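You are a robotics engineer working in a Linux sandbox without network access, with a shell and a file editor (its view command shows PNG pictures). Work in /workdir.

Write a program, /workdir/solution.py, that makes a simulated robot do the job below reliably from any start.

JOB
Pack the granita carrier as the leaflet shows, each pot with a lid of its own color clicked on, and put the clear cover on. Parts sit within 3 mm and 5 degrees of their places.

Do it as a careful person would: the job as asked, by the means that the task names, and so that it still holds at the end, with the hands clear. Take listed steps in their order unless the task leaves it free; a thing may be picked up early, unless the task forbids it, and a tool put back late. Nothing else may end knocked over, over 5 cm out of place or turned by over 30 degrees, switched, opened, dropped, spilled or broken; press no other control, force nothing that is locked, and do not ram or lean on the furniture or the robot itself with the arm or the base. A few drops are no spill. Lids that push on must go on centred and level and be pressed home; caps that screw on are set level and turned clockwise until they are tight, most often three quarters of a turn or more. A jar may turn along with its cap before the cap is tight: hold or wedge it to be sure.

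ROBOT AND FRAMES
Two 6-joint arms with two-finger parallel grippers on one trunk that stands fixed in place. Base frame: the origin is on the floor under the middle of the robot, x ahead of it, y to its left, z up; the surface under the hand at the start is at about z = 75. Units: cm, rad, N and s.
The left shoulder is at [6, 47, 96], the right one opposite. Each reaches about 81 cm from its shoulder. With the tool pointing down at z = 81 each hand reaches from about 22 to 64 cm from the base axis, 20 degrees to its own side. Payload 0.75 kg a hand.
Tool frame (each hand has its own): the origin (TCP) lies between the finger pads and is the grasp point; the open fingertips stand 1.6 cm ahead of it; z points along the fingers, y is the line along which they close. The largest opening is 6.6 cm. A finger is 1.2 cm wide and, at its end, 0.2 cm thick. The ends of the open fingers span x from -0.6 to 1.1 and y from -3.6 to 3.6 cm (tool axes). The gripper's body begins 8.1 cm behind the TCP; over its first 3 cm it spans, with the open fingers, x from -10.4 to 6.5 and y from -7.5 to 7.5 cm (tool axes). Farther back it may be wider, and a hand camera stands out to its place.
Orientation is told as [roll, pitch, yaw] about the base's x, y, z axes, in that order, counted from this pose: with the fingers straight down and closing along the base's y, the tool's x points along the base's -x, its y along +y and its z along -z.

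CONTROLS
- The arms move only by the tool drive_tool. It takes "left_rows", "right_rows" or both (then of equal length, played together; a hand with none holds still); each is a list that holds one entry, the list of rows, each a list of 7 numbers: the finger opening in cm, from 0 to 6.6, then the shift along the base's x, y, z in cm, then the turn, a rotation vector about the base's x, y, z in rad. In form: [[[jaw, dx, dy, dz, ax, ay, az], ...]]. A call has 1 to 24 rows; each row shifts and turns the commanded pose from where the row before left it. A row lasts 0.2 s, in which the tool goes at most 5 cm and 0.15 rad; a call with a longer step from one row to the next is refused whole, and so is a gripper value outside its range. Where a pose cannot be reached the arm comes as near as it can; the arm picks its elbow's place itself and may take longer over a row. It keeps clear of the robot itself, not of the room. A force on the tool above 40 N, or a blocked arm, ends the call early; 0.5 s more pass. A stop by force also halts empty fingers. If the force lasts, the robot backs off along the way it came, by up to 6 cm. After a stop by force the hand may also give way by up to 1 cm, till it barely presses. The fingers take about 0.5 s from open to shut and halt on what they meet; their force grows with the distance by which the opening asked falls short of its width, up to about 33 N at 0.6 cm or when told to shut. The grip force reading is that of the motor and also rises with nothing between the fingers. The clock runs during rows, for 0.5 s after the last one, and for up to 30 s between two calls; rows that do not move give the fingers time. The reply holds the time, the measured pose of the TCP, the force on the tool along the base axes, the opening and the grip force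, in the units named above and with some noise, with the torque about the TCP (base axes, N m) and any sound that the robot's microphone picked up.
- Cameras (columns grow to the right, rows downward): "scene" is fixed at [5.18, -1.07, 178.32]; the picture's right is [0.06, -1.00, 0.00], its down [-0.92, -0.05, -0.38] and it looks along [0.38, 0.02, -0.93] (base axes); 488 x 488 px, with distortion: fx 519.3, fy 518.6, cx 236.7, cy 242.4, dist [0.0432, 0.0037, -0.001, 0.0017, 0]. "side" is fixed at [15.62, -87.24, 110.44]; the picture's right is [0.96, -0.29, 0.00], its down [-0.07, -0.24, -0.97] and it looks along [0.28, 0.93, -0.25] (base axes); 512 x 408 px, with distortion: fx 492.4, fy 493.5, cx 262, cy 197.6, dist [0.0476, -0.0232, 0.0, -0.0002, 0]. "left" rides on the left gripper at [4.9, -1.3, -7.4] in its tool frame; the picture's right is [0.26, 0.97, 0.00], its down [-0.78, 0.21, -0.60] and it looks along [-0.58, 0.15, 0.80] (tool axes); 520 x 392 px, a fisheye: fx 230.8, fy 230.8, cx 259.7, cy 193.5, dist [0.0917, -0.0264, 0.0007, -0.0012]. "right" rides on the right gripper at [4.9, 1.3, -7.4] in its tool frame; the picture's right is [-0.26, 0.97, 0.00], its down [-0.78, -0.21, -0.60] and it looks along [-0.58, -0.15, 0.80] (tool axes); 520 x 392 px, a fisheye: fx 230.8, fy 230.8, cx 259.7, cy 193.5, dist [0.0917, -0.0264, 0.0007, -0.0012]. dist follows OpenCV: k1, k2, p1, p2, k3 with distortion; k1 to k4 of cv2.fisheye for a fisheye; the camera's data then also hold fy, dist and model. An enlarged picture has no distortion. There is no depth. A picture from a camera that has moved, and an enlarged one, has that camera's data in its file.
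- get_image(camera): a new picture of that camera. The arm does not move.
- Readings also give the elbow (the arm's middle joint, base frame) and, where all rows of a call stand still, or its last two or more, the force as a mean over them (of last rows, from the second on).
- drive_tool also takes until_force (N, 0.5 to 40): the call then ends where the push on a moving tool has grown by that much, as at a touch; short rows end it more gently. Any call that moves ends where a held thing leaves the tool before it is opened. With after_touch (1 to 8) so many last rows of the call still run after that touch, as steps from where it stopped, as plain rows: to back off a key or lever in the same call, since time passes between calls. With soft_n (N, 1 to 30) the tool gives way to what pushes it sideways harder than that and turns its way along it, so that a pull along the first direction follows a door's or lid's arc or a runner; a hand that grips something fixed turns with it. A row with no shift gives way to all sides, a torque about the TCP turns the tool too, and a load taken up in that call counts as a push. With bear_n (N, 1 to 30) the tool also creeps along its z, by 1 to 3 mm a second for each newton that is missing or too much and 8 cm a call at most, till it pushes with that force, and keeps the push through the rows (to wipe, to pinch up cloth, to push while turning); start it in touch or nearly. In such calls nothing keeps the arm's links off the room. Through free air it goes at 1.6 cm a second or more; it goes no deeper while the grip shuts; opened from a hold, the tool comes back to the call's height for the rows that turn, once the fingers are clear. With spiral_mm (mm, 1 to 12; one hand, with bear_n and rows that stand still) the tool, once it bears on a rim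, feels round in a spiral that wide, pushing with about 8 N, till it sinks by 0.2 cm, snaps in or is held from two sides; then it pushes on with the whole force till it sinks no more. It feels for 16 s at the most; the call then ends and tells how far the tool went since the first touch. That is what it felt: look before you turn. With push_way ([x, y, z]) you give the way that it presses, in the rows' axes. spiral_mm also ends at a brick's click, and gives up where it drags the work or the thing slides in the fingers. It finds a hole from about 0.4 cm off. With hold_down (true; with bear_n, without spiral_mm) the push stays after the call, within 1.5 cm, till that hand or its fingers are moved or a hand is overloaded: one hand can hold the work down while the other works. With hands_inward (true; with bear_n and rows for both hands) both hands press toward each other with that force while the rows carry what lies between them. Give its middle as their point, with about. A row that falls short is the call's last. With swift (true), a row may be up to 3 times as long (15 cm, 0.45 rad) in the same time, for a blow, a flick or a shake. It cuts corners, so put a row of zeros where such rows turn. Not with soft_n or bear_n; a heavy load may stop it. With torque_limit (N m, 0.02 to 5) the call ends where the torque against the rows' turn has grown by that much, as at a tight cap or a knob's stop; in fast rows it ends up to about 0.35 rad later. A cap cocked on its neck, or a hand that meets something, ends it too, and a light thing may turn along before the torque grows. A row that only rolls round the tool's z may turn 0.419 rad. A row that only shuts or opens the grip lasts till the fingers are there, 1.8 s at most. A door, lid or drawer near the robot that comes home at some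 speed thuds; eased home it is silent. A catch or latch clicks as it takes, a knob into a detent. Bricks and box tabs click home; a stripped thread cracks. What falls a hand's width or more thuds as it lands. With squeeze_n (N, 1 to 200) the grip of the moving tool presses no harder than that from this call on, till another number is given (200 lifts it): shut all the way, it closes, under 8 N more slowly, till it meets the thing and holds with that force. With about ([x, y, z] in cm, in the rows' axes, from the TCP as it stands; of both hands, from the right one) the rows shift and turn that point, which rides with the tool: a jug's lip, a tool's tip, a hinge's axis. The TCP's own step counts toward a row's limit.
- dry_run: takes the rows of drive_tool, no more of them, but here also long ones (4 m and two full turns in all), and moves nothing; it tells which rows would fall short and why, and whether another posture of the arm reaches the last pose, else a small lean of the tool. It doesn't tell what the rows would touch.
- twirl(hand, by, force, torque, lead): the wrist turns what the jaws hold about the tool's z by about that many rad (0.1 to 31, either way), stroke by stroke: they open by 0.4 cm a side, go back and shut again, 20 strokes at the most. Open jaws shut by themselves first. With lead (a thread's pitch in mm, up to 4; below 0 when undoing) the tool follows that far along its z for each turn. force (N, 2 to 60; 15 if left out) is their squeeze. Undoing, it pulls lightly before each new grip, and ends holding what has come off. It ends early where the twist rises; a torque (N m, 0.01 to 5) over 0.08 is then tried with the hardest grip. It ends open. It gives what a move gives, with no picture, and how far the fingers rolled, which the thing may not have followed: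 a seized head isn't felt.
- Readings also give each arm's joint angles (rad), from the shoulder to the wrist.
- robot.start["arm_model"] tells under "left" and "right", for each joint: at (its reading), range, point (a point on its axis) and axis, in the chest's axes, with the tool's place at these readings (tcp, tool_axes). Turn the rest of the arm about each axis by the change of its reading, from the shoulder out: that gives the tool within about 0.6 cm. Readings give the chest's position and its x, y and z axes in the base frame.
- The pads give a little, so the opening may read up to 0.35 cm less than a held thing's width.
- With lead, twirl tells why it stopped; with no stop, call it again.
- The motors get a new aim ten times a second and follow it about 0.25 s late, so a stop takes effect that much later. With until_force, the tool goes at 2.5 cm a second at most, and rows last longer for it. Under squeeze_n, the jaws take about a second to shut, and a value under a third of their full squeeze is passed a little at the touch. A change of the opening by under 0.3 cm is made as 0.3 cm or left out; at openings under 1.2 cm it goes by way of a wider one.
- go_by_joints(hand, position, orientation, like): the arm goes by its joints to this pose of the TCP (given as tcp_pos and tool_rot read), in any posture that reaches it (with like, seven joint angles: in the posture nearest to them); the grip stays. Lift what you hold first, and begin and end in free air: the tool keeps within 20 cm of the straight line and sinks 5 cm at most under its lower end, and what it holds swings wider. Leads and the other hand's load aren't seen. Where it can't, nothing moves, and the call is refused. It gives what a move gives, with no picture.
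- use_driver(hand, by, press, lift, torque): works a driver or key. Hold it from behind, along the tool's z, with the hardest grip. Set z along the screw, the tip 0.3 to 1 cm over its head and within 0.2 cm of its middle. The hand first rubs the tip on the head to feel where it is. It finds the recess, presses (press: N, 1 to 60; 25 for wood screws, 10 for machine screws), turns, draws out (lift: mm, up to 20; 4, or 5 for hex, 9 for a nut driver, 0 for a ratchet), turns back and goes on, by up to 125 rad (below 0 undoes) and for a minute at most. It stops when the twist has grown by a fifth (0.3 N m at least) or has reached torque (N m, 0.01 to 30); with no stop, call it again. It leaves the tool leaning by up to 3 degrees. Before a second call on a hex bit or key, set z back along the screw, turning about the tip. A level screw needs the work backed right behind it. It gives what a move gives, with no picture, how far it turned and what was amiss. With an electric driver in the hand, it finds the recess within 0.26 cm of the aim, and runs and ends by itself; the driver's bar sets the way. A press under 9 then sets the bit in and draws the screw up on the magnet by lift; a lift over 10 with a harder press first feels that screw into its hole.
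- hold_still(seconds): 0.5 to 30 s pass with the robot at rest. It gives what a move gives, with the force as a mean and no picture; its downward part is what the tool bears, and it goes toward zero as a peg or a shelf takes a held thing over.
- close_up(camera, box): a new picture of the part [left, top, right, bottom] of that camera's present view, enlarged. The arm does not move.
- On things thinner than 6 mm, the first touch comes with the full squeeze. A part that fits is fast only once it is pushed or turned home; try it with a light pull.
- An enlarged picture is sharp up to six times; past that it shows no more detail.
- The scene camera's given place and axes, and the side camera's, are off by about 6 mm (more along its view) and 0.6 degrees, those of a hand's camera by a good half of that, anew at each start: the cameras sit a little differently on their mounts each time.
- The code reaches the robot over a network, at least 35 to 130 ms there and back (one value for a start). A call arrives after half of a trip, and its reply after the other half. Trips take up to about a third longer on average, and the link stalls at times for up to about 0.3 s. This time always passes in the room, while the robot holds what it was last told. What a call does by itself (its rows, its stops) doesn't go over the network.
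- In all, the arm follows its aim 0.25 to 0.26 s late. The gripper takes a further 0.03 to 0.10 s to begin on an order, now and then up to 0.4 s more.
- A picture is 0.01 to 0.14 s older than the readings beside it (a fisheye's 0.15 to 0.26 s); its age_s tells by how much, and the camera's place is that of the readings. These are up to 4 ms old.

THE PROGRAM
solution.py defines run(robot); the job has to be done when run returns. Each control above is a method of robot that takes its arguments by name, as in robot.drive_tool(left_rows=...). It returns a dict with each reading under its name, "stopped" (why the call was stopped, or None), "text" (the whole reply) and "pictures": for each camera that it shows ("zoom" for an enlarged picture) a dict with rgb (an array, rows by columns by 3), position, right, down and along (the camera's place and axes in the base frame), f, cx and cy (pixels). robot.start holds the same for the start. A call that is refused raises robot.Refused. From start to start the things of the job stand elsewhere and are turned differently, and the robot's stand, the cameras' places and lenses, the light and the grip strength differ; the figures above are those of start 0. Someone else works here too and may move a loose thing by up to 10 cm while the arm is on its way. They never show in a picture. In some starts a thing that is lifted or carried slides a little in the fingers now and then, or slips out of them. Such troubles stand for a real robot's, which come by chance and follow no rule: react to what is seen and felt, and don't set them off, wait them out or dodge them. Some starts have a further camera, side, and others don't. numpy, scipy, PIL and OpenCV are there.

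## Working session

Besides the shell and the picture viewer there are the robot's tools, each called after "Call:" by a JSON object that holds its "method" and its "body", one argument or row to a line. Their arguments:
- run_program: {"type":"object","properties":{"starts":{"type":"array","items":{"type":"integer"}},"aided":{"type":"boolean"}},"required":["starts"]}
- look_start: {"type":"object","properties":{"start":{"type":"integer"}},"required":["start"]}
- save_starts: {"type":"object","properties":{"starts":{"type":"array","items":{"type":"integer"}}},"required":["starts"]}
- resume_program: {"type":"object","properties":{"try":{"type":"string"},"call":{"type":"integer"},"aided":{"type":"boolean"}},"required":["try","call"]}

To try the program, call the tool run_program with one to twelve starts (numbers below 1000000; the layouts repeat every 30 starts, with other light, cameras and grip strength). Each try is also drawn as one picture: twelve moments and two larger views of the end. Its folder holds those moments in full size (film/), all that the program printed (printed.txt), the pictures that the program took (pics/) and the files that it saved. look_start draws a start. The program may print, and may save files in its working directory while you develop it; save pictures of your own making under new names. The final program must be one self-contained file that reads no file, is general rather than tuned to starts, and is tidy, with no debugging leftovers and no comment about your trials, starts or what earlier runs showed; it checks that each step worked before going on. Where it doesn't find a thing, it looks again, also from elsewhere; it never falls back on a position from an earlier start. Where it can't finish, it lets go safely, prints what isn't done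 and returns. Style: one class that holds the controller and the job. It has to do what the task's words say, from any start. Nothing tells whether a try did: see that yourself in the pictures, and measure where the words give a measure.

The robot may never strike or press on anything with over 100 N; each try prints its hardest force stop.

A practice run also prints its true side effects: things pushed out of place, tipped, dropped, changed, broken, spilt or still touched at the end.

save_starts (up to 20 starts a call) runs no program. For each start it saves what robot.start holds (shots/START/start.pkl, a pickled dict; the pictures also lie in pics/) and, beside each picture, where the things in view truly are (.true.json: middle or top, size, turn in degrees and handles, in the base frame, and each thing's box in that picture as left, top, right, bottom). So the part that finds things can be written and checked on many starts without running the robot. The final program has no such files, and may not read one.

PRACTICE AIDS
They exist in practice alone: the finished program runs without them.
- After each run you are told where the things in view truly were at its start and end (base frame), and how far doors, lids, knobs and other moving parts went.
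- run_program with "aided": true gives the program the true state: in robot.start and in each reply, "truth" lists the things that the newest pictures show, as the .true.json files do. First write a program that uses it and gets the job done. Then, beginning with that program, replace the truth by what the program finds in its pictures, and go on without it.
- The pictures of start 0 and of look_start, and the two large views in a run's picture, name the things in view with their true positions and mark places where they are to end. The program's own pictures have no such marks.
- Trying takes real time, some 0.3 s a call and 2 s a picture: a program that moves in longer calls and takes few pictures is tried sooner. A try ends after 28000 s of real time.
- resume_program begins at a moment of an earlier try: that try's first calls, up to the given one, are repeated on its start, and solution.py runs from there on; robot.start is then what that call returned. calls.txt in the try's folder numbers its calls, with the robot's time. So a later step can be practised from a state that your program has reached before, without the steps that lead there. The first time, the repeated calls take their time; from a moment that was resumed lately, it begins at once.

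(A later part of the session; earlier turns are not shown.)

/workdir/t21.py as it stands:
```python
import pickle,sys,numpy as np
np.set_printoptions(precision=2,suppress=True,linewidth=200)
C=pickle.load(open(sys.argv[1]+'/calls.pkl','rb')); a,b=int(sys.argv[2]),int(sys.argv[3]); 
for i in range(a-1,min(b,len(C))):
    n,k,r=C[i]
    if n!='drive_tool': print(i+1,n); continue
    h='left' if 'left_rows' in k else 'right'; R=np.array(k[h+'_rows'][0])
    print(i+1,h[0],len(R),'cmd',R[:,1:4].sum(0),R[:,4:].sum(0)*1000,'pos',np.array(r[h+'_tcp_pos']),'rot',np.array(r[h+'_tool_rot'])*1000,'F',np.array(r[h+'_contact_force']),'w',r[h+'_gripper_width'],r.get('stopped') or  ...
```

```bash
cd /workdir && cat src/h_looking.py src/e_search.py devrun.py off.py res.sh lg.py edit.py
```

```text
    # ------------------------------------------------------------------------
    # Looking
    # ------------------------------------------------------------------------

    def picture(self, camera):
        view = make_view(self.robot.get_image(camera=camera.name)["pictures"][camera.name], camera)
        view.tint = camera.tint = table_tint(view) if camera.tint is None else camera.tint
        return view

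    def zoom(self, camera, points, margin=1.25):
        """An enlarged picture of the part of a camera's view that holds some points."""
        lens = camera.lens
        uv = np.clip(pixels(lens, points), 0, lens.size)
        half = np.clip(margin * np.ptp(uv, axis=0).max() / 2, lens.size[0] / 12, lens.size.min() / 2)
        middle = np.clip((uv.min(0) + uv.max(0)) / 2, half, lens.size - half)
        box = [int(round(edge)) for edge in np.r_[middle - half, middle + half]]
        view = make_view(self.robot.close_up(camera=camera.name, box=box)["pictures"]["zoom"], camera)
        view.tint = camera.tint
        return view

    def in_sight(self, *more):
        """All that can hide something from a camera."""
        parts = [part for arm in self.arms for part in (arm.tool, *arm.tips, *arm.roots, *arm.limbs)]
        return self.things + parts + [thing for thing in more if not among(thing, self.things)]

    def place_on_table(self, view, thing, T, reaches):
        """Fits a thing that stands on the table at about a pose to a view, and rates the outcome from 0 to 1."""
        thing.T, things = T, self.in_sight()
        result = fit([view], [thing], things, [(thing, spread([1.5, 1.5, 0], [0, 0, 10 * (thing.period > 0)]))], reaches)
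        if thing.name == "leaflet":
            rating = result.share[0] * (0.2 + 0.8 * (sorted(read_layout(view, thing)) == sorted(2 * FLAVOURS)))
        else:
            colours = judge(view, thing, things)
            rating = colours.match * (1 - colours.spill) * result.share[0] * min(1, colours.visible / 0.5)
        return Record(T=thing.T, rating=rating, corners=mark(thing))

    def seek(self, view, thing):
        """Looks in a view for a lost thing, and makes sure of it in an enlarged picture."""
        options = [self.place_on_table(view, thing, T, (6, 3)) for T in guesses(view, thing, self.in_sight(), 5)]
        options.sort(key=lambda option: -option.rating)
        best = Record(T=NOWHERE, rating=0.3)
        while options and best.rating < 0.55 and options[0].rating > 0.05:
            close = [one for one in options if norm(one.corners.mean(0) - options[0].corners.mean(0)) < 3.5]
            options = [one for one in options if not among(one, close)]
            detail = self.zoom(view.camera, np.vstack([one.corners for one in close]))
            best = max([best] + [self.place_on_table(detail, thing, one.T, (20, 10, 5, 3)) for one in close],
                       key=lambda option: option.rating)
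        thing.T, thing.lost = best.T, best.T is NOWHERE
        self.note("seek", label(thing), best.rating, best.T[:2, 3], yaw_of(best.T) / DEG)

    def missed(self, view):
        """The things on the table that a view shows to be gone from their places."""
        things = self.in_sight()
        standing = [thing for thing in self.things if not (thing.parent or thing.lost or thing is self.leaflet)]
        colours = [(thing, judge(view, thing, things)) for thing in standing]
        return [thing for thing, seen in colours if seen.shown > 40 and seen.visible > 0.2 and seen.match < 0.45]

    def views_of_table(self):
        """Views in which to look for things: from the scene camera, and then from each hand."""
        for arm in self.arms:
            self.park(arm)
        yield self.picture(self.scene)
        yield self.picture(self.scene)
        for arm, (x, y) in itertools.product(self.arms, ((30, 30), (42, 12))):
            if not arm.held:
                self.travel(arm, pose((x, y * arm.side, TABLE + 22)) @ leaning(-0.5 * arm.side, 15 * DEG))
                yield self.picture(arm.camera)

    def survey(self):
        """Makes sure where everything stands, and looks for what is lost or has been moved."""
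        for view in self.views_of_table():
            for thing in self.missed(view) if view.camera is self.scene else ():
                thing.T, thing.lost = NOWHERE, True
            for thing in self.things:
                if thing.lost:
                    self.seek(view, thing)
            lost = [label(thing) for thing in self.things if thing.lost]
            if not lost:
                return
        raise Failed("not found: " + ", ".join(lost))

    def all_of(self, name, colour=None):
        return [thing for thing in self.things if thing.name == name and colour in (None, thing.colour)]

    def find_fingers(self, arm):
        """Finds how the hand's camera sits on its mount, from its pictures of the fingertips."""
        views, tips = [], []
        for opening in (3.0, 6.6):
            self.set_jaw(arm, opening, 4)
            ends = apply(arm.tool.T, [(0, s * 5, z) for s in SIGNS for z in (-2, 2)])
            views.append(self.zoom(arm.camera, ends, 1.1))
            tips.append([frame(part.T, arm.tool, shape=part.shape) for part in arm.tips + arm.roots])
        for view, parts in zip(views, tips):
            view.only = parts
        result = fit(views, tips[0][:2] + tips[1][:2], [], [(arm.camera, spread(0.35, 0.4))], (25, 14, 8, 4))
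        return result

    def sight_carrier(self, arm):
        """Measures where the hand's camera truly is, against the carrier."""
        view, things, believed = self.picture(arm.camera), self.in_sight(), arm.tool.T
        starts = [believed]
        if len(arm.sightings) < 2:
            others = [thing for thing in things if thing is not self.carrier]
            starts += [self.carrier.T @ inverse(T) @ believed for T in guesses(view, self.carrier, others, 1)
                       if abs(wrapped(yaw_of(T) - yaw_of(self.carrier.T))) < 0.5]
        outcomes = []
        for arm.tool.T in starts:
            fit([view], [self.carrier], things, [(arm.tool, spread(1.0, 4))], (30, 20, 12, 5, 3))
            result = fit([view], [self.carrier], things, [(arm.camera, spread(0, 0)), (arm.tool, spread(3, 10))], (3,))
            outcomes.append(Record(q=arm.q, tool=inverse(self.carrier.T) @ arm.tool.T, share=result.share[0],
                                   information=result.information[6:, 6:], mount=arm.camera.T))
        arm.tool.T = believed
        return max(outcomes, key=lambda outcome: outcome.share)

    def calibrate(self, arm):
        """Finds by how much each joint's reading is off, from views of the carrier in different postures."""
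        arm.sightings = []
        for turn, lean, back, height in LOOKOUTS:
            spot = self.carrier.T[:3, 3]
            heading = np.arctan2(*(spot - arm.shoulder)[1::-1]) + arm.side * turn * DEG
            T = pose(spot + (-back * np.cos(heading), -back * np.sin(heading), height)) @ leaning(heading, lean * DEG)
            self.travel(arm, within_reach(arm.shoulder, T))
            sighting = self.sight_carrier(arm)
            if sighting.share > 0.5:
                arm.sightings.append(sighting)
                self.solve_offsets()

    def solve_offsets(self):
        """The joints' offsets, the cameras' mounts and the carrier's place that best explain all sightings."""
        scale = np.r_[1.5, 1.5, 1.5 * DEG, np.tile(np.r_[np.full(6, 1.5 * DEG), spread(0.04, 0.15)], 2)]
        origin = self.carrier.T

        def misfits(x):
            values = x * scale
            carrier = nudged(origin, np.r_[values[:2], 0, 0, 0, values[2]])
            rows = [x]
            for arm, own in zip(self.arms, values[3:].reshape(2, 12)):
                for seen in arm.sightings:
                    tool = forward(arm.shoulder, seen.q + own[:6]) @ pose(own[6:9], own[9:])
                    doubt = np.linalg.inv(seen.information) + np.diag(spread(0.05, 0.15) ** 2)
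                    rows.append(np.linalg.solve(np.linalg.cholesky(doubt), twist(inverse(carrier @ seen.tool) @ tool)))
            return np.concatenate(rows)

        result = least_squares(misfits, np.zeros(len(scale)), loss="soft_l1", f_scale=2.0, max_nfev=25)
        values = result.x * scale
        self.carrier.T = nudged(origin, np.r_[values[:2], 0, 0, 0, values[2]])
        for arm, own in zip(self.arms, values[3:].reshape(2, 12)):
            arm.offsets = own[:6]
            self.place_arm(arm, forward(arm.shoulder, arm.q))
        self.debug = values, result.fun[len(scale):].reshape(-1, 6)

    def tie_scene(self, before):
        """Corrects the scene camera, and all that it found, now that the hands have told where the carrier is."""
        shift = self.carrier.T @ inverse(before)
        self.scene.T = shift @ self.scene.T
        view = self.zoom(self.scene, mark(self.carrier))
        fit([view], [self.carrier], self.in_sight(), [(self.scene, spread(0.7, 0.7))], (8, 4, 3))
        view = self.picture(self.scene)
        for thing in self.things:
            if thing.parent is None and thing is not self.carrier:
                self.place_on_table(view, thing, shift @ thing.T, (4, 3))

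    def observe(self, arm, views, targets, free, reaches):
        """Corrects the hand's pose, and some free frames, by the outlines of targets in fresh views."""
        arm.tool.T = arm.reckoned
        result = fit(views, targets, self.in_sight(), [(arm.tool, spread(0.15, 0.35)), *free], reaches)
        arm.fix = arm.tool.T @ inverse(arm.reckoned)
        return result


# ----------------------------------------------------------------------------
# Finding things by their colours
# ----------------------------------------------------------------------------

GRID = 0.4
AREA = np.stack(np.meshgrid(np.arange(16, 96, GRID), np.arange(-62, 56, GRID), indexing="ij"), -1)


def chroma(logs):
    return (logs[..., 0] - logs[..., 2]) / 2 ** 0.5 + 1j * (logs @ [-1, 2, -1]) / 6 ** 0.5


def table_tint(view):
    """The colour that the grey table has in a picture: the commonest bright and nearly neutral one."""
    spots = AREA[25:130:2, 50:235:2].reshape(-1, 2)
    uv = pixels(view, np.c_[spots, np.full(len(spots), TABLE)])
    colours = view.rgb[tuple(uv[in_picture(view, uv)].round().astype(int).T[::-1])]
    if len(colours) < 50:
        return np.array(PAINT["table"], float)
    colours = colours[colours.sum(1) >= np.percentile(colours.sum(1), 40)]
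    tints = chroma(np.log(colours + 12))
    samples = tints[::len(tints) // 60 + 1]
    alike = abs(tints - samples[:, None]) < 0.05
    return np.median(colours[alike[np.argmax(alike.sum(1) * np.maximum(0.45 - abs(samples), 0.01))]], 0)


def hues(view):
    """Per pixel the paint whose hue it has, or 0 where it is white, grey or black."""
    if view.hues is None:
        balanced = cv2.GaussianBlur(view.rgb, (0, 0), 0.7) * PAINT["table"] / view.tint
        tint = chroma(np.log(balanced + 12))
        nearest = abs(np.angle(tint[..., None] / chroma(LOG_PAINT[FIRST_HUE:]))).argmin(2)
        view.hues = np.where(abs(tint) > 0.19, nearest + FIRST_HUE, 0)
    return view.hues


def footprint(corners, yaw):
    """A matched filter: what lies inside the outline counts, and what lies just round it counts against."""
    size = int(norm(corners).max() / GRID) + 5
    inside = np.zeros((2 * size + 1,) * 2, np.uint8)
    turned_corners = corners @ pose(turn=(0, 0, yaw))[:2, :2].T / GRID + size
    cv2.fillConvexPoly(inside, cv2.convexHull((16 * turned_corners[:, ::-1]).round().astype(np.int32)), 1, shift=4)
    around = cv2.dilate(inside, disc(1.3)) - inside
    return (inside / inside.sum() - 0.7 * around / around.sum()).astype(np.float32)


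def disc(radius):
    return cv2.getStructuringElement(cv2.MORPH_ELLIPSE, (2 * int(radius / GRID) + 1,) * 2)


def guesses(view, thing, others, most, rest=np.eye(4)):
    """Poses on the table, likeliest first, at which the picture has the thing's colour in about its outline."""
    printed = thing.name == "leaflet"
    corners = apply(rest, np.vstack([part.vertices for part in thing.shape if PAINTS[part.paint] == thing.paint]))
    middle = (corners.min(0) + corners.max(0)) / 2
    mask = np.isin(hues(view), [PAINTS.index(paint) for paint in (("blue", "teal", *FLAVOURS) if printed else [thing.paint])])
    expected = cast(others, world(view.camera)[:3, 3], sight(view, np.c_[columns, rows].astype(float)))[1]
    mask[rows, columns] = expected != hues(view)[rows, columns]
    levels = middle[2] + np.ptp(corners[:, 2]) * np.array([0] if printed else [-0.2, 0.5])
    maps = [pixels(view, np.dstack([AREA, np.full(AREA.shape[:2], TABLE + z)])).astype(np.float32) for z in levels]
    seen = np.mean([cv2.remap(mask.astype(np.float32), uv, None, cv2.INTER_LINEAR) for uv in maps], 0)
    if thing.paint == "wood":
        expanse = cv2.blur(seen, (int(15 / GRID),) * 2) > 0.8
        seen[cv2.dilate(expanse.astype(np.uint8), disc(9)) > 0] *= 0.3
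    if printed:
        yaws = np.arange(-130, -49, 10) * DEG
    else:
        yaws = np.zeros(1) if thing.period == 0 and tilt_of(rest) < 0.1 else np.arange(0, 180, 7.5) * DEG
    scores = np.array([cv2.filter2D(seen, -1, footprint((corners - middle)[:, :2], yaw)) for yaw in yaws])
    best, found = scores.max(0), []
    while len(found) < most and best.max() > 0.2:
        i, j = np.unravel_index(best.argmax(), best.shape)
        for half_turn in (0, np.pi) if thing.period > np.pi and not printed else (0,):
            found.append(planar(*AREA[i, j], TABLE, yaws[scores[:, i, j].argmax()] + half_turn)
                         @ pose((-middle[0], -middle[1], 0)) @ rest)
        best[norm(AREA - AREA[i, j]) < 0.5 * np.ptp(corners[:, :2], axis=0).max()] = 0
    return found


def judge(view, thing, things):
    """How well the picture's colours bear a thing out.

    match: the share of its visible colour that is right; spill: the share of its surround that has its colour
    for no other reason; visible and shown: the share of it, and the pixels of it, that are in view.
    """
    eye, (low, high) = world(view.camera)[:3, 3], bounds([part for part in thing.shape if part.paint >= FIRST_HUE])
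    uv = pixels(view, apply(world(thing), list(itertools.product(*zip(low - 0.8, high + 0.8)))))
    first, last = np.maximum(uv.min(0), -view.size / 2), np.minimum(uv.max(0), 1.5 * view.size)
    step = max(np.sqrt(np.prod(np.maximum(last - first, 1)) / 3000), 0.7)
    grid = np.stack(np.meshgrid(*[np.arange(a, max(b, a + 1), step) for a, b in zip(first, last)]), -1)
    uv = grid.reshape(-1, 2)
    rays = sight(view, uv)
    depth, own, _ = cast([thing], eye, rays)
    behind, without, _ = cast([other for other in things if other is not thing], eye, rays)
    inside = in_picture(view, uv)
    seen = hues(view)[tuple(np.where(inside[:, None], uv, 0).round().astype(int).T[::-1])]
    coloured = own >= FIRST_HUE
    near = cv2.dilate(coloured.reshape(grid.shape[:2]).astype(np.uint8), np.ones((7, 7), np.uint8)).ravel() > 0
    shown = coloured & inside & (depth < behind)
    around = near & ~coloured & inside & (without != PAINTS.index(thing.paint))
    return Record(match=(seen == own)[shown].sum() / max(shown.sum(), 1),
                  spill=(seen == PAINTS.index(thing.paint))[around].sum() / max(around.sum(), 1),
                  visible=shown.sum() / max(coloured.sum(), 1), shown=shown.sum() * step ** 2)


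def read_layout(view, leaflet):
    """The colours that the leaflet's picture from above shows in the carrier's cells."""
    layout = []
    for x, y in CELLS:
        spots = [on_leaflet(x + dx, y + dy) for dx, dy in itertools.product((-1.2, 0, 1.2), repeat=2)]
        uv = np.clip(pixels(view, apply(world(leaflet), spots)), 0, view.size - 1).round().astype(int)
        layout.append(PAINTS[np.bincount(hues(view)[uv[:, 1], uv[:, 0]]).argmax()])
    return layout
"""development harness: loads the sources, records every call"""
import os
os.environ['OMP_NUM_THREADS']=os.environ['OPENBLAS_NUM_THREADS']='1'
import glob,pickle,time,traceback,cv2,numpy as np
def load():
    src=''.join(open(f).read() for f in sorted(glob.glob('/workdir/src/*.py')))
    open('program.py','w').write(src); G={'__name__':'program'}; exec(compile(src,'program.py','exec'),G); return G
class Tap:
    def __init__(s,robot,log=None): s._r=robot; s.start=robot.start; s.Refused=robot.Refused; s.calls=[]; s.last=robot.start; s.log=log; s.truth={}
    def __getattr__(s,n):
        f=getattr(s._r,n)
        def call(**k):
            r=f(**k); s.calls.append((n,k,{a:b for a,b in r.items() if a!='pictures'}))
            if 'time' in r: s.last=r
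            if 'truth' in r and r.get('pictures'): s.truth=r['truth']
            if s.log:
                if r.get('stopped'): s.log('   STOP',r['stopped'])
                for line in r['text'].split('\n'):
                    if any(w in line.lower() for w in('sound','heard','click','thud')): s.log('   SOUND',line[:150])
            return r
        return call
class Dbg:
    """logs, and draws every fit"""
    def __init__(s,G):
        s.G=G; s.out=open('log.txt','w',buffering=1); s.n=0; s.tap=None; os.makedirs('dbg',exist_ok=True); np.set_printoptions(precision=2,suppress=True,linewidth=200)
    def log(s,*a): print('%4d'%(len(s.tap.calls) if s.tap else 0),*['%.2f'%x if isinstance(x,float) else x for x in a],file=s.out)
    def draw(s,view,things,targets,tag,scale=1):
        G=s.G; im=np.clip(view.rgb,0,255).astype(np.uint8)[:,:,::-1].copy()
        if scale!=1: im=cv2.resize(im,None,fx=scale,fy=scale,interpolation=cv2.INTER_CUBIC)
        for t in targets:
            e=G['trace'](view,t,view.only or things,3) if G['among'](t,view.only or things) else None
            if e:
                uv=G['pixels'](view,G['apply'](G['world'](t),e.points)); ok=((abs(G['misfit'](e,[])[0])<e.near)&(e.score>0)).any(1)
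                for u,o in zip(uv,ok): cv2.circle(im,tuple(np.round(((u+.5)*scale-.5)*4).astype(int)),3,(0,255,0) if o else (255,0,255),-1,cv2.LINE_AA,2)
        s.n+=1; cv2.putText(im,'%d %s'%(s.n,tag),(3,14),0,.5,(0,0,255),1,cv2.LINE_AA); cv2.imwrite('dbg/%03d.jpg'%s.n,im); return s.n
def state(P):
    import copy
    drop=('view','lens','robot')
    objs={}
    def enc(x):
        if type(x).__name__=='SimpleNamespace':
            if id(x) not in objs:
                objs[id(x)]=None; objs[id(x)]={k:enc(v) for k,v in vars(x).items() if k not in('view','lens','shape','hull','points')}
            return ('@',id(x))
        if isinstance(x,list): return [enc(v) for v in x]
        if isinstance(x,tuple): return tuple(enc(v) for v in x)
        return x
    root={k:enc(v) for k,v in vars(P).items() if k!='robot' and not callable(v)}
    return root,objs
def restore(G,st,start):
    root,objs=st; R={k:G['Record']() for k in objs}
    def dec(x):
        if isinstance(x,tuple) and len(x)==2 and isinstance(x[0],str) and x[0]=='@': return R[x[1]]
        if isinstance(x,list): return [dec(v) for v in x]
        if isinstance(x,tuple): return tuple(dec(v) for v in x)
        return x
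    for k,o in objs.items(): vars(R[k]).update({a:dec(b) for a,b in o.items()})
    P=G['Packer'].__new__(G['Packer']); vars(P).update({a:dec(b) for a,b in root.items()})
    for t in P.things: vars(t).update(G['kind'](t.name,t.colour))
    for arm in P.arms:
        arm.tool.shape=G['hand_body']()
        for s,a,b,c in zip((-1,1),arm.tips,arm.roots,arm.limbs): a.shape,b.shape,c.shape=G['finger_tip'](s),G['finger_root'](s),G['limb'](30.)
    for cam in [P.scene]+[a.camera for a in P.arms]: cam.lens=G['make_view'](start[cam.name],cam)
    return P
def instrument(G,P,D,robot,base=0):
    U=np.array([10,10,10,57.3,57.3,57.3]); P.note=lambda *a:D.log(*[x*U if getattr(x,'shape',0)==(6,) else x for x in a])
    ob,pack=P.observe,P.advance; os.makedirs('states',exist_ok=True)
    def observe(arm,views,targets,free,*a,**k):
        before=[n.T.copy() for n,_ in free]; T0=arm.reckoned; r=ob(arm,views,targets,free,*a,**k)
        ns=[D.draw(v,P.in_sight(),targets,G['label'](targets[0])) for v in views] if targets[0] is not P.carrier or len(targets)>1 else []
        D.log('  obs',ns,'share',r.share,'n',r.found.astype(int),'fix',G['gap'](T0,arm.tool.T)*U,*[x for (n,_),b in zip(free,before) for x in(getattr(n,'name','?')[:5],G['twist'](G['inverse'](b)@n.T)*U)],'w',arm.width); return r
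    P.show=lambda views,targets:D.log('  show',[D.draw(v,P.in_sight(),targets,G['label'](targets[0])) for v in views])
    def pack_(*a):
        n=base+len(D.tap.calls); pickle.dump((state(P),P._lenses),open('states/%04d.pkl'%n,'wb')); D.log('PACK step',P.done,'call',n,'t %.0f'%(time.time()-D.t0)); return pack(*a)
    P.observe,P.advance=observe,pack_
def main(robot,resume=None,body=None):
    G=load(); D=Dbg(G); D.t0=time.time(); D.tap=tap=Tap(robot,D.log)
    if resume:
        st,lenses=pickle.load(open(resume,'rb')); P=restore(G,st,lenses); P.robot=tap; P.prepare=lambda:None; P.doubted=[]; [setattr(a,'bias',a.bias-G['sag'](a.q)) for a in P.arms if int(resume.split('/')[-3][:3])<23]; P.take_readings(robot.start) if 'left_tcp_pos' in robot.start else [setattr(a,'reckoned',np.linalg.inv(a.fix)@a.tool.T) for a in P.arms]
    else:
        P=G['Packer'](tap); lenses={k:{a:(b if a!='rgb' else np.zeros(b.shape,np.uint8)[:,:,:1]) for a,b in p.items()} for k,p in robot.start['pictures'].items()}
    P.__class__._lenses=lenses
    instrument(G,P,D,tap,int(resume[-8:-4]) if resume else 0)
    try: body(G,P,D) if body else P.run()
    except Exception: D.log(traceback.format_exc()[-1500:]); print('EXC',traceback.format_exc()[-200:])
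    D.log('END t %.0f'%(time.time()-D.t0)); pickle.dump(tap.calls,open('calls.pkl','wb'))
"""offline: load a saved state"""
import os,sys,glob,pickle,time
import devrun, numpy as np
src=''.join(open(f).read() for f in sorted(glob.glob('/workdir/src/*.py'))); G={'__name__':'program'}; exec(compile(src,'all.py','exec'),G); open('/workdir/all.py','w').write(src); globals().update({k:v for k,v in G.items() if k[0]!='_'})
np.set_printoptions(precision=2,suppress=True,linewidth=200)
def load(run,call):
    st,lenses=pickle.load(open('/workdir/runs/%s/states/%04d.pkl'%(run,call),'rb')); return devrun.restore(G,st,lenses)
import json
def pic(run,call,camera):
    f=glob.glob('/workdir/runs/%s/pics/%03d_*.json'%(run,call))[0]; p=json.load(open(f)); p['rgb']=cv2.imread(f[:-4]+'png')[:,:,::-1].copy()
    v=make_view(p,camera); v.tint=camera.tint; return v
class Drawer(devrun.Dbg):
    def __init__(s): s.G=G; s.n=0; os.makedirs('dbg',exist_ok=True)
def sheet(ims,cols):
    h=max(i.shape[0] for i in ims); w=max(i.shape[1] for i in ims); W=np.zeros(((len(ims)+cols-1)//cols*h,cols*w,3),np.uint8)
    for k,i in enumerate(ims): W[k//cols*h:k//cols*h+i.shape[0],k%cols*w:k%cols*w+i.shape[1]]=i
    cv2.imwrite('/workdir/pics/m.png',W)
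def drawn(view,things,targets,scale=1):
    D=Drawer(); return cv2.imread('dbg/%03d.jpg'%D.draw(view,things,targets,'',scale))
cat > /workdir/solution.py <<EE
import sys; sys.path.insert(0,'/workdir')
import devrun
def run(robot): devrun.main(robot,resume='/workdir/runs/$1/states/$(printf %04d $2).pkl')
EE
import sys,re
pat=sys.argv[2] if len(sys.argv)>2 else None
for l in open('/workdir/runs/'+sys.argv[1]+'/log.txt'):
    if l.startswith('  File') or re.match(r'^    \S|^     +[~^]',l) and not re.match(r'^ +\d+ ',l): continue
    l=re.sub(r' +',' ',l).replace('[ ','[').replace(' ]',']').replace('stopped in row ','r').replace('; the commanded pose is now the measured one','').replace('it sank and bears again, or is held from two sides','sank/held').replace('tool went since the first touch','')
    if pat is None or re.search(pat,l): print(l.rstrip()[:230])
def sub(f,a,b,n=1):
    f='/workdir/src/'+[x for x in __import__('os').listdir('/workdir/src') if x.startswith(f)][0]
    s=open(f).read(); assert s.count(a)>=1,(f,a); assert n!=1 or s.count(a)==1,('many',f,a); open(f,'w').write(s.replace(a,b))
def between(f,a,b,new):
    f='/workdir/src/'+[x for x in __import__('os').listdir('/workdir/src') if x.startswith(f)][0]
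    s=open(f).read(); i=s.index(a); j=s.index(b,i+1) if b else len(s); open(f,'w').write(s[:i]+new+s[j:])
```

```bash
cd /workdir && cat src/d_vision.py; python3 lg.py 027_start0 'leg|FAILED|down|STOP|SOUND|REVIEW' | sed -n '18,80p'
```

```text
# ----------------------------------------------------------------------------
# Cameras, and fitting the outlines of shapes to their pictures
# ----------------------------------------------------------------------------

def camera_pose(picture):
    T = np.eye(4)
    T[:3, :3] = Rotation.from_matrix(np.c_[picture["right"], picture["down"], picture["along"]]).as_matrix()
    T[:3, 3] = picture["position"]
    return T


def make_view(picture, camera):
    rgb = picture["rgb"].astype(np.float32)
    return Record(camera=camera, rgb=rgb, size=np.array(rgb.shape[1::-1]), dist=picture.get("dist"),
                  focal=np.array([picture["f"], picture.get("fy", picture["f"])]),
                  centre=np.array([picture["cx"], picture["cy"]]), fisheye=picture.get("model") == "fisheye",
                  tint=None, hues=None, only=None)


def fisheye_radius(k, angle):
    return angle * np.polyval([k[3], k[2], k[1], k[0], 1], angle ** 2)


def distorted(k, xy):
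    x, y = xy[..., 0], xy[..., 1]
    r2 = np.minimum(x * x + y * y, 1.0)
    gain = np.polyval([k[4], k[1], k[0], 1], r2)
    return np.stack([x * gain + 2 * k[2] * x * y + k[3] * (r2 + 2 * x * x),
                     y * gain + 2 * k[3] * x * y + k[2] * (r2 + 2 * y * y)], -1)


def project(view, points):
    """Pixels of points that are given in the camera's frame."""
    if view.fisheye:
        r = np.maximum(norm(points[..., :2]), 1e-9)
        angle = np.minimum(np.arctan2(r, points[..., 2]), 1.6)
        xy = points[..., :2] * (fisheye_radius(view.dist, angle) / r)[..., None]
    else:
        xy = points[..., :2] / np.maximum(points[..., 2:], 1e-3)
        if view.dist is not None:
            xy = distorted(view.dist, xy)
    return xy * view.focal + view.centre


def pixels(view, points):
    return project(view, apply(inverse(world(view.camera)), points))


def sight(view, uv):
    """Unit rays, in the base frame, through pixels."""
    xy = (uv - view.centre) / view.focal
    if view.fisheye:
        r, table = np.maximum(norm(xy), 1e-9), np.linspace(0, 1.6, 400)
        angle = np.interp(r, fisheye_radius(view.dist, table), table)
        rays = np.c_[xy * (np.sin(angle) / r)[:, None], np.cos(angle)]
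    else:
        ideal = xy
        for _ in range(0 if view.dist is None else 4):
            ideal = ideal + xy - distorted(view.dist, ideal)
        rays = np.c_[ideal, np.ones(len(xy))]
    return rays / norm(rays)[:, None] @ world(view.camera)[:3, :3].T


def in_picture(view, uv, margin=3):
    inside = ((uv > margin) & (uv < view.size - 1 - margin)).all(-1)
    return inside & (norm((uv - view.centre) / view.focal) < 1.12) if view.fisheye else inside


def outline(view, thing, things):
    """The visible outline points of a thing, with the change of colour expected across each, in light and in shade."""
    T, eye = world(thing), world(view.camera)[:3, 3]
    local_eye = apply(inverse(T), eye)
    rows = []
    for part in thing.shape:
        facing = np.einsum("nki,ni->nk", part.faces, local_eye - part.points) > 0
        rim = facing[:, 0] != facing[:, 1]
        rows.append(np.c_[part.points[rim], part.tangents[rim], part.faces[rim].sum(1), np.full(rim.sum(), part.paint)])
    rows = np.vstack(rows)
    rows = rows[in_picture(view, pixels(view, apply(T, rows[:, :3])))]
    uv, along, out = (pixels(view, apply(T, rows[:, :3] + step)) for step in (0, 0.01 * rows[:, 3:6], 0.01 * rows[:, 6:9]))
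    normal = (along - uv)[:, ::-1] * [1, -1]
    normal *= (np.sign(((out - uv) * normal).sum(1)) / np.maximum(norm(normal), 1e-9))[:, None]
    reach = norm(apply(T, rows[:, :3]) - eye)
    probes = np.vstack([uv + offset * normal for offset in (-2.0, -0.3, 0.3, 2.5)])
    depth, paint, owner = (a.reshape(4, -1) for a in cast(things, eye, sight(view, probes)))
    own = [t is thing for t in things].index(True)
    keep = ((owner[1] == own) & (paint[0] == rows[:, 9]) & (paint[1] == rows[:, 9]) & (paint[2] == paint[3])
            & (depth[1] > reach - 0.6) & (depth[2] > reach - 0.15))
    shaded = np.where(paint[1, :, None] >= FIRST_HUE, LOG_SHADE[paint[2]], LOG_PAINT[paint[2]])
    change = np.stack([LOG_PAINT[paint[2]], shaded], 1) - LOG_PAINT[paint[1], None]
    change -= 0.6 * change.mean(2, keepdims=True)
    keep &= (norm(change[:, 0]) > 0.2) & (paint[1] != paint[2])
    return rows[keep, :3], uv[keep], normal[keep], change[keep]


def trace(view, thing, things, reach, most=500):
    """For outline points of a thing: the best three edges that the picture has across each."""
    found = outline(view, thing, things)
    chosen = np.linspace(0, len(found[0]) - 1, min(most, len(found[0]))).astype(int)
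    points, uv, normal, change = (a[chosen] for a in found)
    if not len(points):
        return None
    steps = np.arange(-reach - 3, reach + 3.01, 0.5)
    grid = uv[:, None] + steps[:, None] * normal[:, None]
    side = (normal[:, ::-1] * [1, -1])[:, None]
    colours = sum(cv2.remap(view.rgb, (grid + k * side).astype(np.float32), None, cv2.INTER_LINEAR,
                            borderMode=cv2.BORDER_REPLICATE) for k in (-1, 0, 1)) / 3
    slope = 2 * gaussian_filter1d(colours, 1.6, axis=1, order=1)
    log_slope = slope / (gaussian_filter1d(colours, 4.0, axis=1) + 12)
    log_slope -= 0.6 * log_slope.mean(2, keepdims=True)
    size = norm(change).T[..., None]
    response = np.einsum("nkc,nvc->vnk", log_slope, change) / size
    likeness = np.clip(response / (norm(log_slope) + 1e-6), 0, 1)
    quality = (np.clip(response / np.maximum(size, 0.2) / 0.14, 0, 1) * likeness ** 3).max(0)
    strength = norm(gaussian_filter1d(colours ** 2, 1.6, axis=1, order=1)) * likeness.max(0)
    left, mid, right = strength[:, :-2], strength[:, 1:-1], strength[:, 2:]
    peak = (mid > left) & (mid >= right) & in_picture(view, grid[:, 1:-1], 1) & (abs(steps[1:-1]) <= reach + 1)
    score = np.where(peak & (quality[:, 1:-1] > 0.2), quality[:, 1:-1], 0)
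    offset = steps[1:-1] + 0.25 * (left - right) / np.minimum(left - 2 * mid + right, -1e-6)
    best = np.argsort(-score * (1 - 0.3 * abs(steps[1:-1]) / reach), axis=1)[:, :3]
    score, offset = np.take_along_axis(score, best, 1), np.take_along_axis(offset, best, 1)
    distance = norm(apply(world(thing), points).mean(0) - world(view.camera)[:3, 3])
    return Record(view=view, thing=thing, points=points, normal=normal, score=score,
                  near=max(1.2, 0.06 * view.focal[0] / distance),
                  across=(uv * normal).sum(1)[:, None] + np.where(score > 0, offset, 0))


def misfit(edges, free):
    """Distances (px) from outline points to their edges, and the derivatives by the free frames."""
    view, T = edges.view, world(edges.thing)
    eye = world(view.camera)
    points = apply(T, edges.points)
    local = apply(inverse(eye), points)
    level = (project(view, local + 0.002 * np.r_[np.zeros((1, 3)), np.eye(3)][:, None]) * edges.normal).sum(2)
    gradient = (level[1:] - level[0]).T / 0.002 @ eye[:3, :3].T
    J = np.zeros((len(points), 6 * len(free)))
    for k, (node, _) in enumerate(free):
        sign = among(node, chain(edges.thing)) - among(node, chain(view.camera))
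        if sign:
            N = world(node)
            moment = np.cross(points - N[:3, 3], gradient)
            J[:, 6 * k:6 * k + 6] = sign * np.c_[gradient @ N[:3, :3], moment @ N[:3, :3]]
    return edges.across - level[0][:, None], J


def fit(views, targets, things, free, reaches=(12, 5, 3)):
    """Moves the free frames, each within its spread, till the targets' outlines lie on the pictures' edges.

    Returns the information matrix of the frames and, per target, how much of its outline was found.
    """
    origins = [node.T.copy() for node, _ in free]
    prior = np.diag(np.concatenate([1 / np.maximum(sigma, 1e-5) ** 2 for _, sigma in free]))
    for reach in reaches:
        traces = [edges for view in views for thing in targets
                  if among(thing, view.only or things) and (edges := trace(view, thing, view.only or things, reach))]
        for width in np.geomspace(0.6 * reach, max(0.2 * reach, 0.7), 5):
            H = prior.copy()
            g = prior @ np.concatenate([twist(inverse(node.T) @ T) for (node, _), T in zip(free, origins)])
            for edges in traces:
                error, J = misfit(edges, free)
                belief = edges.score * np.exp(-0.5 * (error / width) ** 2)
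                belief /= belief.sum(1, keepdims=True) + 0.15
                weight = 1 / (1.0 + 0.5 * width ** 2)
                H += weight * J.T @ (J * belief.sum(1)[:, None])
                g += weight * J.T @ (belief * error).sum(1)
            step = np.linalg.solve(H, g).reshape(-1, 6)
            for (node, _), move in zip(free, step):
                node.T = node.T @ pose(move[:3], move[3:])
    tally = np.zeros((len(targets), 2))
    for edges in traces:
        close = (abs(misfit(edges, free)[0]) < edges.near) & (edges.score > 0)
        tally[[t is edges.thing for t in targets].index(True)] += close.any(1).sum(), len(close)
    return Record(information=H, found=tally[:, 0], share=tally[:, 0] / np.maximum(tally[:, 1], 1), traces=traces)

 365 down [0.52 1.56 0.04 0.65 -0.35 0.45] [12.8 6.5 5.2]
 372 REVIEW [0.94 1.] [-0.06 6.01 0.84]
 372 leg green pot left 7.50 2.91 [48. 14.8 75.]
 387 FAILED the green pot did not go into place
 390 leg green pot left 6.52 4.31 [36.8 21.2 75.]
 400 leg green pot left 7.50 2.95 [48. 14.8 75.]
 417 leg green pot left 52.50 3.42 [53.82 -10.97 76.]
 439 down [0.39 -0.36 1.56 0.67 0.71 0.22] [8.3 -10.8 -2.4]
 441 leg red pot left 45.00 1.94 [54.75 -5.04 76.]
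 466 down [0.26 -0. 2.62 0.88 0.8 0.99] [-14.1 17.6 2.8]
 468 leg red pot left 45.00 2.26 [47.89 -10.05 76.]
 492 down [-0.29 -0.29 2.54 1.2 0.7 -0.] [-10.2 14.9 3.3]
 494 leg yellow pot left 7.50 2.74 [44.8 11.6 75.]
 514 leg yellow pot left 7.50 2.77 [44.8 11.6 75.]
 529 STOP r2 (left hand): the force on the tool passed its limit at 43 N (the readings are from after the stop)
 529 FAILED the yellow pot did not go into place
 534 leg yellow pot right 45.00 3.54 [55.68 0.89 76.]
 558 down [-0.45 0.05 1.14 -0.62 0.26 -0.65] [6.7 5.5 -3.4]
 560 leg yellow pot left 30.00 1.37 [48.83 -4.12 76.]
 564 FAILED the yellow pot is not where it was
 571 FAILED no hand can bring the yellow pot to its place
 572 FAILED no hand can bring the yellow pot to its place
 573 FAILED no hand can bring the yellow pot to its place
 574 FAILED no hand can bring the yellow pot to its place
```

```bash
cd /workdir && python3 lg.py 027_start0 | awk '$1>=372 && $1<=566' | cut -c1-190; ls runs/027_start0 runs/027_start0/states
```

```text
 372 show [53]
 372 REVIEW [0.94 1.] [-0.06 6.01 0.84]
 372 PACK step 4 call 372 t 511
 372 leg green pot left 7.50 2.91 [48. 14.8 75.]
 374 obs [54] share [0.86] n [30] fix [0.32 0.05 -0.1 0.02 -0.06 0.02] pot [-4.93 -1.63 0. -0. 0. -0.] w 6.60
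 376 obs [55] share [0.95] n [42] fix [0.04 0.03 -0.99 0.03 0.01 -0.01] pot [-0.57 -0.6 0. -0. -0. 0.] w 6.60
 381 gripped [-0.11 -0.03 -0.19] 4.48
 384 obs [56] share [0.92] n [35] fix [-0. 0. -0. 0. 0. -0.] pot [0.49 -0.24 0.86 0.5 -1. 0.] w 4.48
 387 FAILED the green pot did not go into place
 390 PACK step 4 call 390 t 536
 390 leg green pot left 6.52 4.31 [36.8 21.2 75.]
 392 obs [57] share [0.93] n [39] fix [0. 0. 0. 0. 0. 0.] pot [0.16 0.25 -0.25 0.29 -0.08 0.] w 4.48
 400 PACK step 4 call 400 t 549
 400 leg green pot left 7.50 2.95 [48. 14.8 75.]
 402 obs [58] share [0.89] n [31] fix [0.08 0.08 0.63 0.01 -0.05 0.01] pot [-0.43 -1.78 -0. -0. 0. -0.] w 6.57
 404 obs [59] share [0.96] n [43] fix [0.05 -0.01 0.08 0.04 0.01 -0.01] pot [-0.83 -0.2 -0. -0. -0. 0.] w 6.57
 409 gripped [0. -0.07 -0.18] 4.48
 412 obs [60] share [0.93] n [38] fix [0. 0. -0. 0. 0. -0.] pot [0.76 -0.21 0.84 0.25 -0.85 0.] w 4.48
 417 PACK step 4 call 417 t 568
 417 leg green pot left 52.50 3.42 [53.82 -10.97 76.]
 419 obs [61] share [0.98] n [41] fix [0.02 0.05 0.15 -0.1 0.16 0.01] pot [-0.58 -0.64 -0. 0. -0. -0.] w 6.57
 421 obs [62] share [0.88] n [43] fix [0.03 0.05 -0.29 -0.15 0.15 0.] pot [-0.75 -0.64 -0. 0. -0. -0.] w 6.57
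 426 gripped [0.02 0.06 -0.01] 4.56
 430 obs [63, 64] share [0.9 0.9] n [57 298] fix [0.49 -0.13 0.81 -0.34 0.1 0.06] pot [0.05 0.44 -0.19 0.64 -0.49 0.] carri [-0.02 0.03 -0. 0. 0. -0.] w 4.56
 439 down [0.39 -0.36 1.56 0.67 0.71 0.22] [8.3 -10.8 -2.4]
 441 PACK step 4 call 441 t 597
 441 leg red pot left 45.00 1.94 [54.75 -5.04 76.]
 443 obs [65] share [1.] n [42] fix [0.2 -0.07 -0.43 -0.02 0.1 0.] pot [-2.96 1.62 -0. -0. -0. -0.] w 6.57
 445 obs [66] share [1.] n [44] fix [0.03 0.11 -0.81 -0.08 0.18 0.01] pot [-0.73 -1.67 -0. 0. -0. -0.] w 6.57
 450 gripped [0.07 0.11 0.04] 4.56
 454 obs [67, 68] share [0.89 0.85] n [54 329] fix [1.14 -0.5 -1.11 -0.19 -0.12 0.19] pot [0.28 -0.18 0.46 0.15 -0.81 0.] carri [0.06 0.05 -0. 0. 0. -0.06] w 4.56
 466 down [0.26 -0. 2.62 0.88 0.8 0.99] [-14.1 17.6 2.8]
 468 PACK step 4 call 468 t 621
 468 leg red pot left 45.00 2.26 [47.89 -10.05 76.]
 470 obs [69] share [1.] n [45] fix [0.22 -0.05 -1.19 -0.04 0.14 0.] pot [-3.5 0.74 -0. 0. -0. -0.] w 6.57
 472 obs [70] share [1.] n [48] fix [0.04 0.01 -1.45 -0.11 0.22 -0.] pot [-0.64 -0.13 -0. 0. -0. 0.] w 6.57
 477 gripped [-0.43 -0.09 -0.2] 4.48
 481 obs [71, 72] share [0.77 0.86] n [48 238] fix [-0.08 1.68 1.08 -0.52 0.32 -0.04] pot [-1.25 -0.05 -2.67 -0.67 4.88 0.] carri [-0.08 -0.04 -0. 0. 0. 0.06] w 4.48
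 492 down [-0.29 -0.29 2.54 1.2 0.7 -0.] [-10.2 14.9 3.3]
 494 PACK step 4 call 494 t 646
 494 leg yellow pot left 7.50 2.74 [44.8 11.6 75.]
 496 obs [73] share [0.87] n [26] fix [0.12 -0.01 1.07 -0.01 -0.04 -0.] pot [-1.75 -0.9 -0. -0. 0. 0.] w 6.57
 498 obs [74] share [0.93] n [39] fix [0.06 -0.01 -0.04 0.07 -0.03 0.01] pot [-0.86 -0.38 0. -0. -0. -0.] w 6.57
 503 gripped [0.07 -0.01 -0.02] 4.52
 506 obs [75] share [0.98] n [42] fix [0. 0. 0. 0. -0. -0.] pot [1.42 -0.18 1.31 0.29 -1.66 0.] w 4.52
 514 PACK step 4 call 514 t 665
 514 leg yellow pot left 7.50 2.77 [44.8 11.6 75.]
 516 obs [76] share [0.91] n [31] fix [0.23 0.02 -0.26 0.02 -0.06 -0.01] pot [-3.4 -1.64 0. -0. 0. 0.] w 6.60
 518 obs [77] share [0.91] n [40] fix [0.03 0.03 -0.51 0. 0.04 0.] pot [-0.25 -0.54 0. 0. -0. -0.] w 6.60
 523 gripped [0.11 0.09 0.04] 4.60
 526 obs [78] share [0.96] n [45] fix [-0. 0. 0. -0. -0. 0.] pot [-6.33 0.07 1.66 0.27 8.06 0.01] w 4.56
 529 STOP r2 (left hand): the force on the tool passed its limit at 43 N (the readings are from after the stop)
 529 FAILED the yellow pot did not go into place
 534 seek yellow pot 0.59 [47.74 11.9] -0.00
 534 PACK step 4 call 534 t 688
 534 leg yellow pot right 45.00 3.54 [55.68 0.89 76.]
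 537 obs [79] share [0.97] n [35] fix [-0.22 0. 0.12 -0. 0.02 0.01] pot [3.1 -1.8 -0. 0. -0. -0.] w 6.57
 539 obs [80] share [0.97] n [35] fix [-0.01 0.01 0.27 -0.02 0.01 0.] pot [0.07 -0.16 -0. 0. -0. -0.] w 6.57
 544 gripped [0.07 0.12 -0.14] 4.56
 548 obs [81, 82] share [0.61 0.89] n [46 339] fix [-0.04 -0.05 0.23 0.34 0.08 -0.05] pot [-2.25 -0.42 -1.66 0.06 4.67 0.02] carri [-0. 0.07 0. 0. 0. 0.] w 4.56
 558 down [-0.45 0.05 1.14 -0.62 0.26 -0.65] [6.7 5.5 -3.4]
 560 PACK step 4 call 560 t 712
 560 leg yellow pot left 30.00 1.37 [48.83 -4.12 76.]
 564 obs [83] share [0.04] n [2] fix [0.1 -0.59 0.6 -0.04 -0.01 -0.] pot [-9.53 0.07 -0. -0. -0. 0.] w 6.60
 564 FAILED the yellow pot is not where it was
runs/027_start0:
calls.pkl
calls.txt
dbg
film
film.png
log.txt
pics
printed.txt
program.py
solution.py
states

runs/027_start0/states:
0065.pkl
0105.pkl
0108.pkl
0150.pkl
0227.pkl
0230.pkl
0269.pkl
0290.pkl
0325.pkl
0328.pkl
0369.pkl
0372.pkl
0390.pkl
0400.pkl
0417.pkl
0441.pkl
0468.pkl
0494.pkl
0514.pkl
0534.pkl
0560.pkl
0571.pkl
0572.pkl
0573.pkl
0574.pkl
```

```bash
cd /workdir && cat truths.py; ls; python3 t21.py runs/027_start0 383 388 | cut -c1-200; grep -l "plan(" t*.py
```

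```text
import json,glob,numpy as np
def truth(i):
    T={}
    for f in glob.glob(f'/workdir/shots/{i}/pics/*.true.json'):
        for t in json.load(open(f))['things']:
            T[(t['name'],tuple(t['centre']))]=t
    return list(T.values())
__pycache__
all.py
dbg
dev.py
devrun.py
edit.py
kin0.py
lg.py
lib.py
models0.py
mont.py
o1.txt
o2.txt
off.py
pics
plot.py
poses.pkl
res.sh
runs
shots
show.py
solution.py
src
src_v1
src_v2
start0
stub.py
t1.py
t10.py
t11.py
t12.py
t13.py
t14.py
t15.py
t16.py
t17.py
t18.py
t19.py
t2.py
t20.py
t21.py
t22.py
t23.py
t24.py
t25.py
t26.py
t27.py
t28.py
t3.py
t4.py
t5.py
t6.py
t7.py
t8.py
t9.py
truths.py
383 l 14 cmd [ -7.13 -24.44  -3.06] [  13.55   29.65 -533.37] pos [47.52 13.9  82.4 ] rot [  89. -124. -820.] F [ 0.9 -1.4  3.3] w 4.48  
384 get_image
385 l 3 cmd [ 0.49  0.08 -0.93] [ 3.93 14.97  2.4 ] pos [47.73 14.18 81.08] rot [  80. -101. -822.] F [-11.1  10.1   0.7] w 4.48  
386 l 2 cmd [ 0.09 -0.05 -0.29] [0. 0. 0.] pos [47.78 14.13 81.06] rot [  80. -101. -822.] F [-10.7   8.5   4.5] w 4.48  
387 l 2 cmd [-0.23  0.24 -0.05] [0. 0. 0.] pos [47.78 14.07 80.97] rot [  80. -107. -822.] F [ 4.5 -5.1  5. ] w 4.48  
388 l 23 cmd [-19.85  36.66  20.86] [ -6.33  11.35 737.27] pos [ 28.29  50.64 101.96] rot [ 94. -94. -85.] F [7.5 0.8 1.6] w 4.48  
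t20.py
t25.py
```

```bash
cd /workdir && for s in 3 4 6; do echo == $s; python3 lg.py 027_start$s 'leg|FAILED|STOP|REVIEW|press|RESULT|END' | cut -c1-120 | grep -v 'leg.*lid' | awk '/press|REVIEW|FAILED|END|STOP/'; done; cat runs/027_start3/printed.txt | head -30
```

```text
== 3
 107 REVIEW [0.93 0.95] [0.04 -1.09 0.85]
 178 pressed [-0.69 1.68 -4.04] [6.4 -9.3 3.4]
 218 REVIEW [0.93 0.91 0.91] [30.01 -10.75 10.81 -172.77 -62.81 63.04]
 322 REVIEW [0.93 0.93 0.97] [101.21 -9.66 10.9 -580.39 -54.59 59.02]
 387 pressed [0.57 0.51 -1.2] [18.4 -14.1 3.7]
 395 REVIEW [0.93 0.98] [-0.01 6.05 0.72]
 556 REVIEW [0.88 0.76 0.9 0.97 0.69 0.83 0.97] [6.04 1.9 1. -0.05 1.98 1. 5.95 -4.25 1. -6.08 1.85 1. -0.15 -4.16 1. -6
 589 press [1.91 -1.34 -2.17] [11.9 -6.5 19.4] True
 624 press [1.67 -1.81 -1.17] [9.8 -7.9 20.3] True
 672 press [1.44 -1.17 -2.53] [10.3 -12.5 19.2] True
 709 press [2.04 -1.34 -4.44] [11.8 -7.3 22.1] True
 744 press [1.9 -1.93 -1.47] [7.6 -7.5 21.4] True
 781 press [1.64 -1.12 -3.76] [11.6 -11.7 21.2] True
 788 REVIEW [0.9 0.9 0.96 1. 0.86 0.96 1.] [5.88 1.74 1. -0.02 1.83 1. 5.99 -4.18 1. -6.14 1.7 1. -0.06 -4.15 1. -6.11 -
 789 REVIEW [0.9 0.95 0.96 1. 0.86 0.96 1.] [5.88 1.74 1. -0.02 1.83 0.99 5.99 -4.18 1. -6.15 1.7 0.99 -0.06 -4.15 1. -6
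 790 REVIEW [0.9 0.9 0.96 1. 0.89 0.96 0.96] [5.88 1.74 1. -0.02 1.83 0.99 6. -4.18 1. -6.15 1.7 0.99 -0.06 -4.15 1. -6.
 850 REVIEW [0.76 1.] [-0.09 -0.07 3.09]
 850 END t 946
== 4
 110 REVIEW [0.99 1.] [-0.01 -1.06 1.03]
 162 pressed [0.61 0.36 -9.7] [-12.3 -11.1 2.5]
 219 REVIEW [0.96 0.9 0.97] [29.52 -9.19 7.41 -172.33 -61.68 59.78]
 329 REVIEW [0.93 0.93 1.] [102.22 -9.85 8.57 -585.41 -62.7 50.74]
 374 pressed [0.98 0.02 -1.1] [19.4 10.4 5.8]
 381 REVIEW [0.93 1.] [0.11 6.06 0.66]
 574 FAILED the yellow pot did not go into place
 580 FAILED the yellow pot has slipped out
 696 REVIEW [0.86 0.74 0.87 0.9 0.66 0.71 1.] [6.15 1.77 1. 0.13 2.02 1. 5.98 -4.07 1. -5.94 1.85 1. 0.22 -4.1 1. -6. -4
 728 press [2.22 1.39 -1.46] [7.4 3.2 23.9] True
 769 press [1.81 1.21 -1.73] [13.2 6.4 19.9] True
 832 press [2.02 1.49 -3.52] [9.7 5.9 23.7] True
 898 press [1.55 1.4 -1.71] [9.7 6.2 18.] True
 963 press [1.88 1.56 -0.93] [9.9 7.5 19.7] True
1032 press [1.93 1.26 -1.58] [11. 8.3 20.1] True
1040 REVIEW [0.86 0.96 0.9 0.94 0.86 0.89 0.86] [6.19 1.85 1. 0.07 1.78 1. 6.18 -4.11 1. -5.87 1.83 0.99 0.18 -4.08 1. -
1096 REVIEW [0.88 0.84 0.95 0.8 0.79 0.85 0.86] [6.02 1.77 1. 0.06 1.78 1. 6.03 -4.19 1. -5.87 1.82 0.99 0. -4.04 1. -5.
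1136 REVIEW [0.78 1.] [0.02 -0.14 3.06]
1136 END t 1195
== 6
 109 REVIEW [0.98 0.97] [0.03 -1.12 1.27]
 186 REVIEW [0.98 0.97 0.89] [30.18 -10.91 10.58 -177.7 -60.7 77.86]
 280 REVIEW [0.99 1. 0.85] [101.66 -10.09 9.74 -586.9 -48.81 52.62]
 316 REVIEW [0.99 1.] [0.11 6.05 0.67]
 608 REVIEW [0.91 1. 0.41 0.83 0.36 0.76 1.] [6.05 1.98 1. 6.02 -4.1 1. -0.05 1.91 1. 0.07 -4.09 1. -6.01 1.91 1. -6.01 
 642 press [2.26 1.07 -1.55] [9.7 3.7 21.9] True
 680 press [1.95 0.88 -2.91] [5.2 6.5 24.6] True
 747 press [2.3 1.41 -1.95] [13.5 7.4 19.9] True
 784 press [2.03 0.93 -2.2] [5.3 6.8 22.9] True
 859 press [2.06 1.77 -2.2] [8.4 4.3 24.6] True
 917 press [1.71 -1.43 -4.51] [12.3 -9.8 19.4] True
 929 REVIEW [0.86 1. 0.86 0.86 0.82 0.87 1.] [6.01 1.88 1. 6. -4.19 1. 0.07 1.92 1. 0.02 -4.12 1. -5.96 1.83 1. -6.22 -4
 946 REVIEW [0.85 0.93 0.9 0.82 0.82 0.8 1.] [6.01 1.89 1. 6. -4.19 1. 0.08 1.93 0.99 0.02 -4.12 1. -5.95 1.82 1. -6.01 
 983 REVIEW [0.65 1.] [-0. 0.05 3.09]
 983 END t 1025
```

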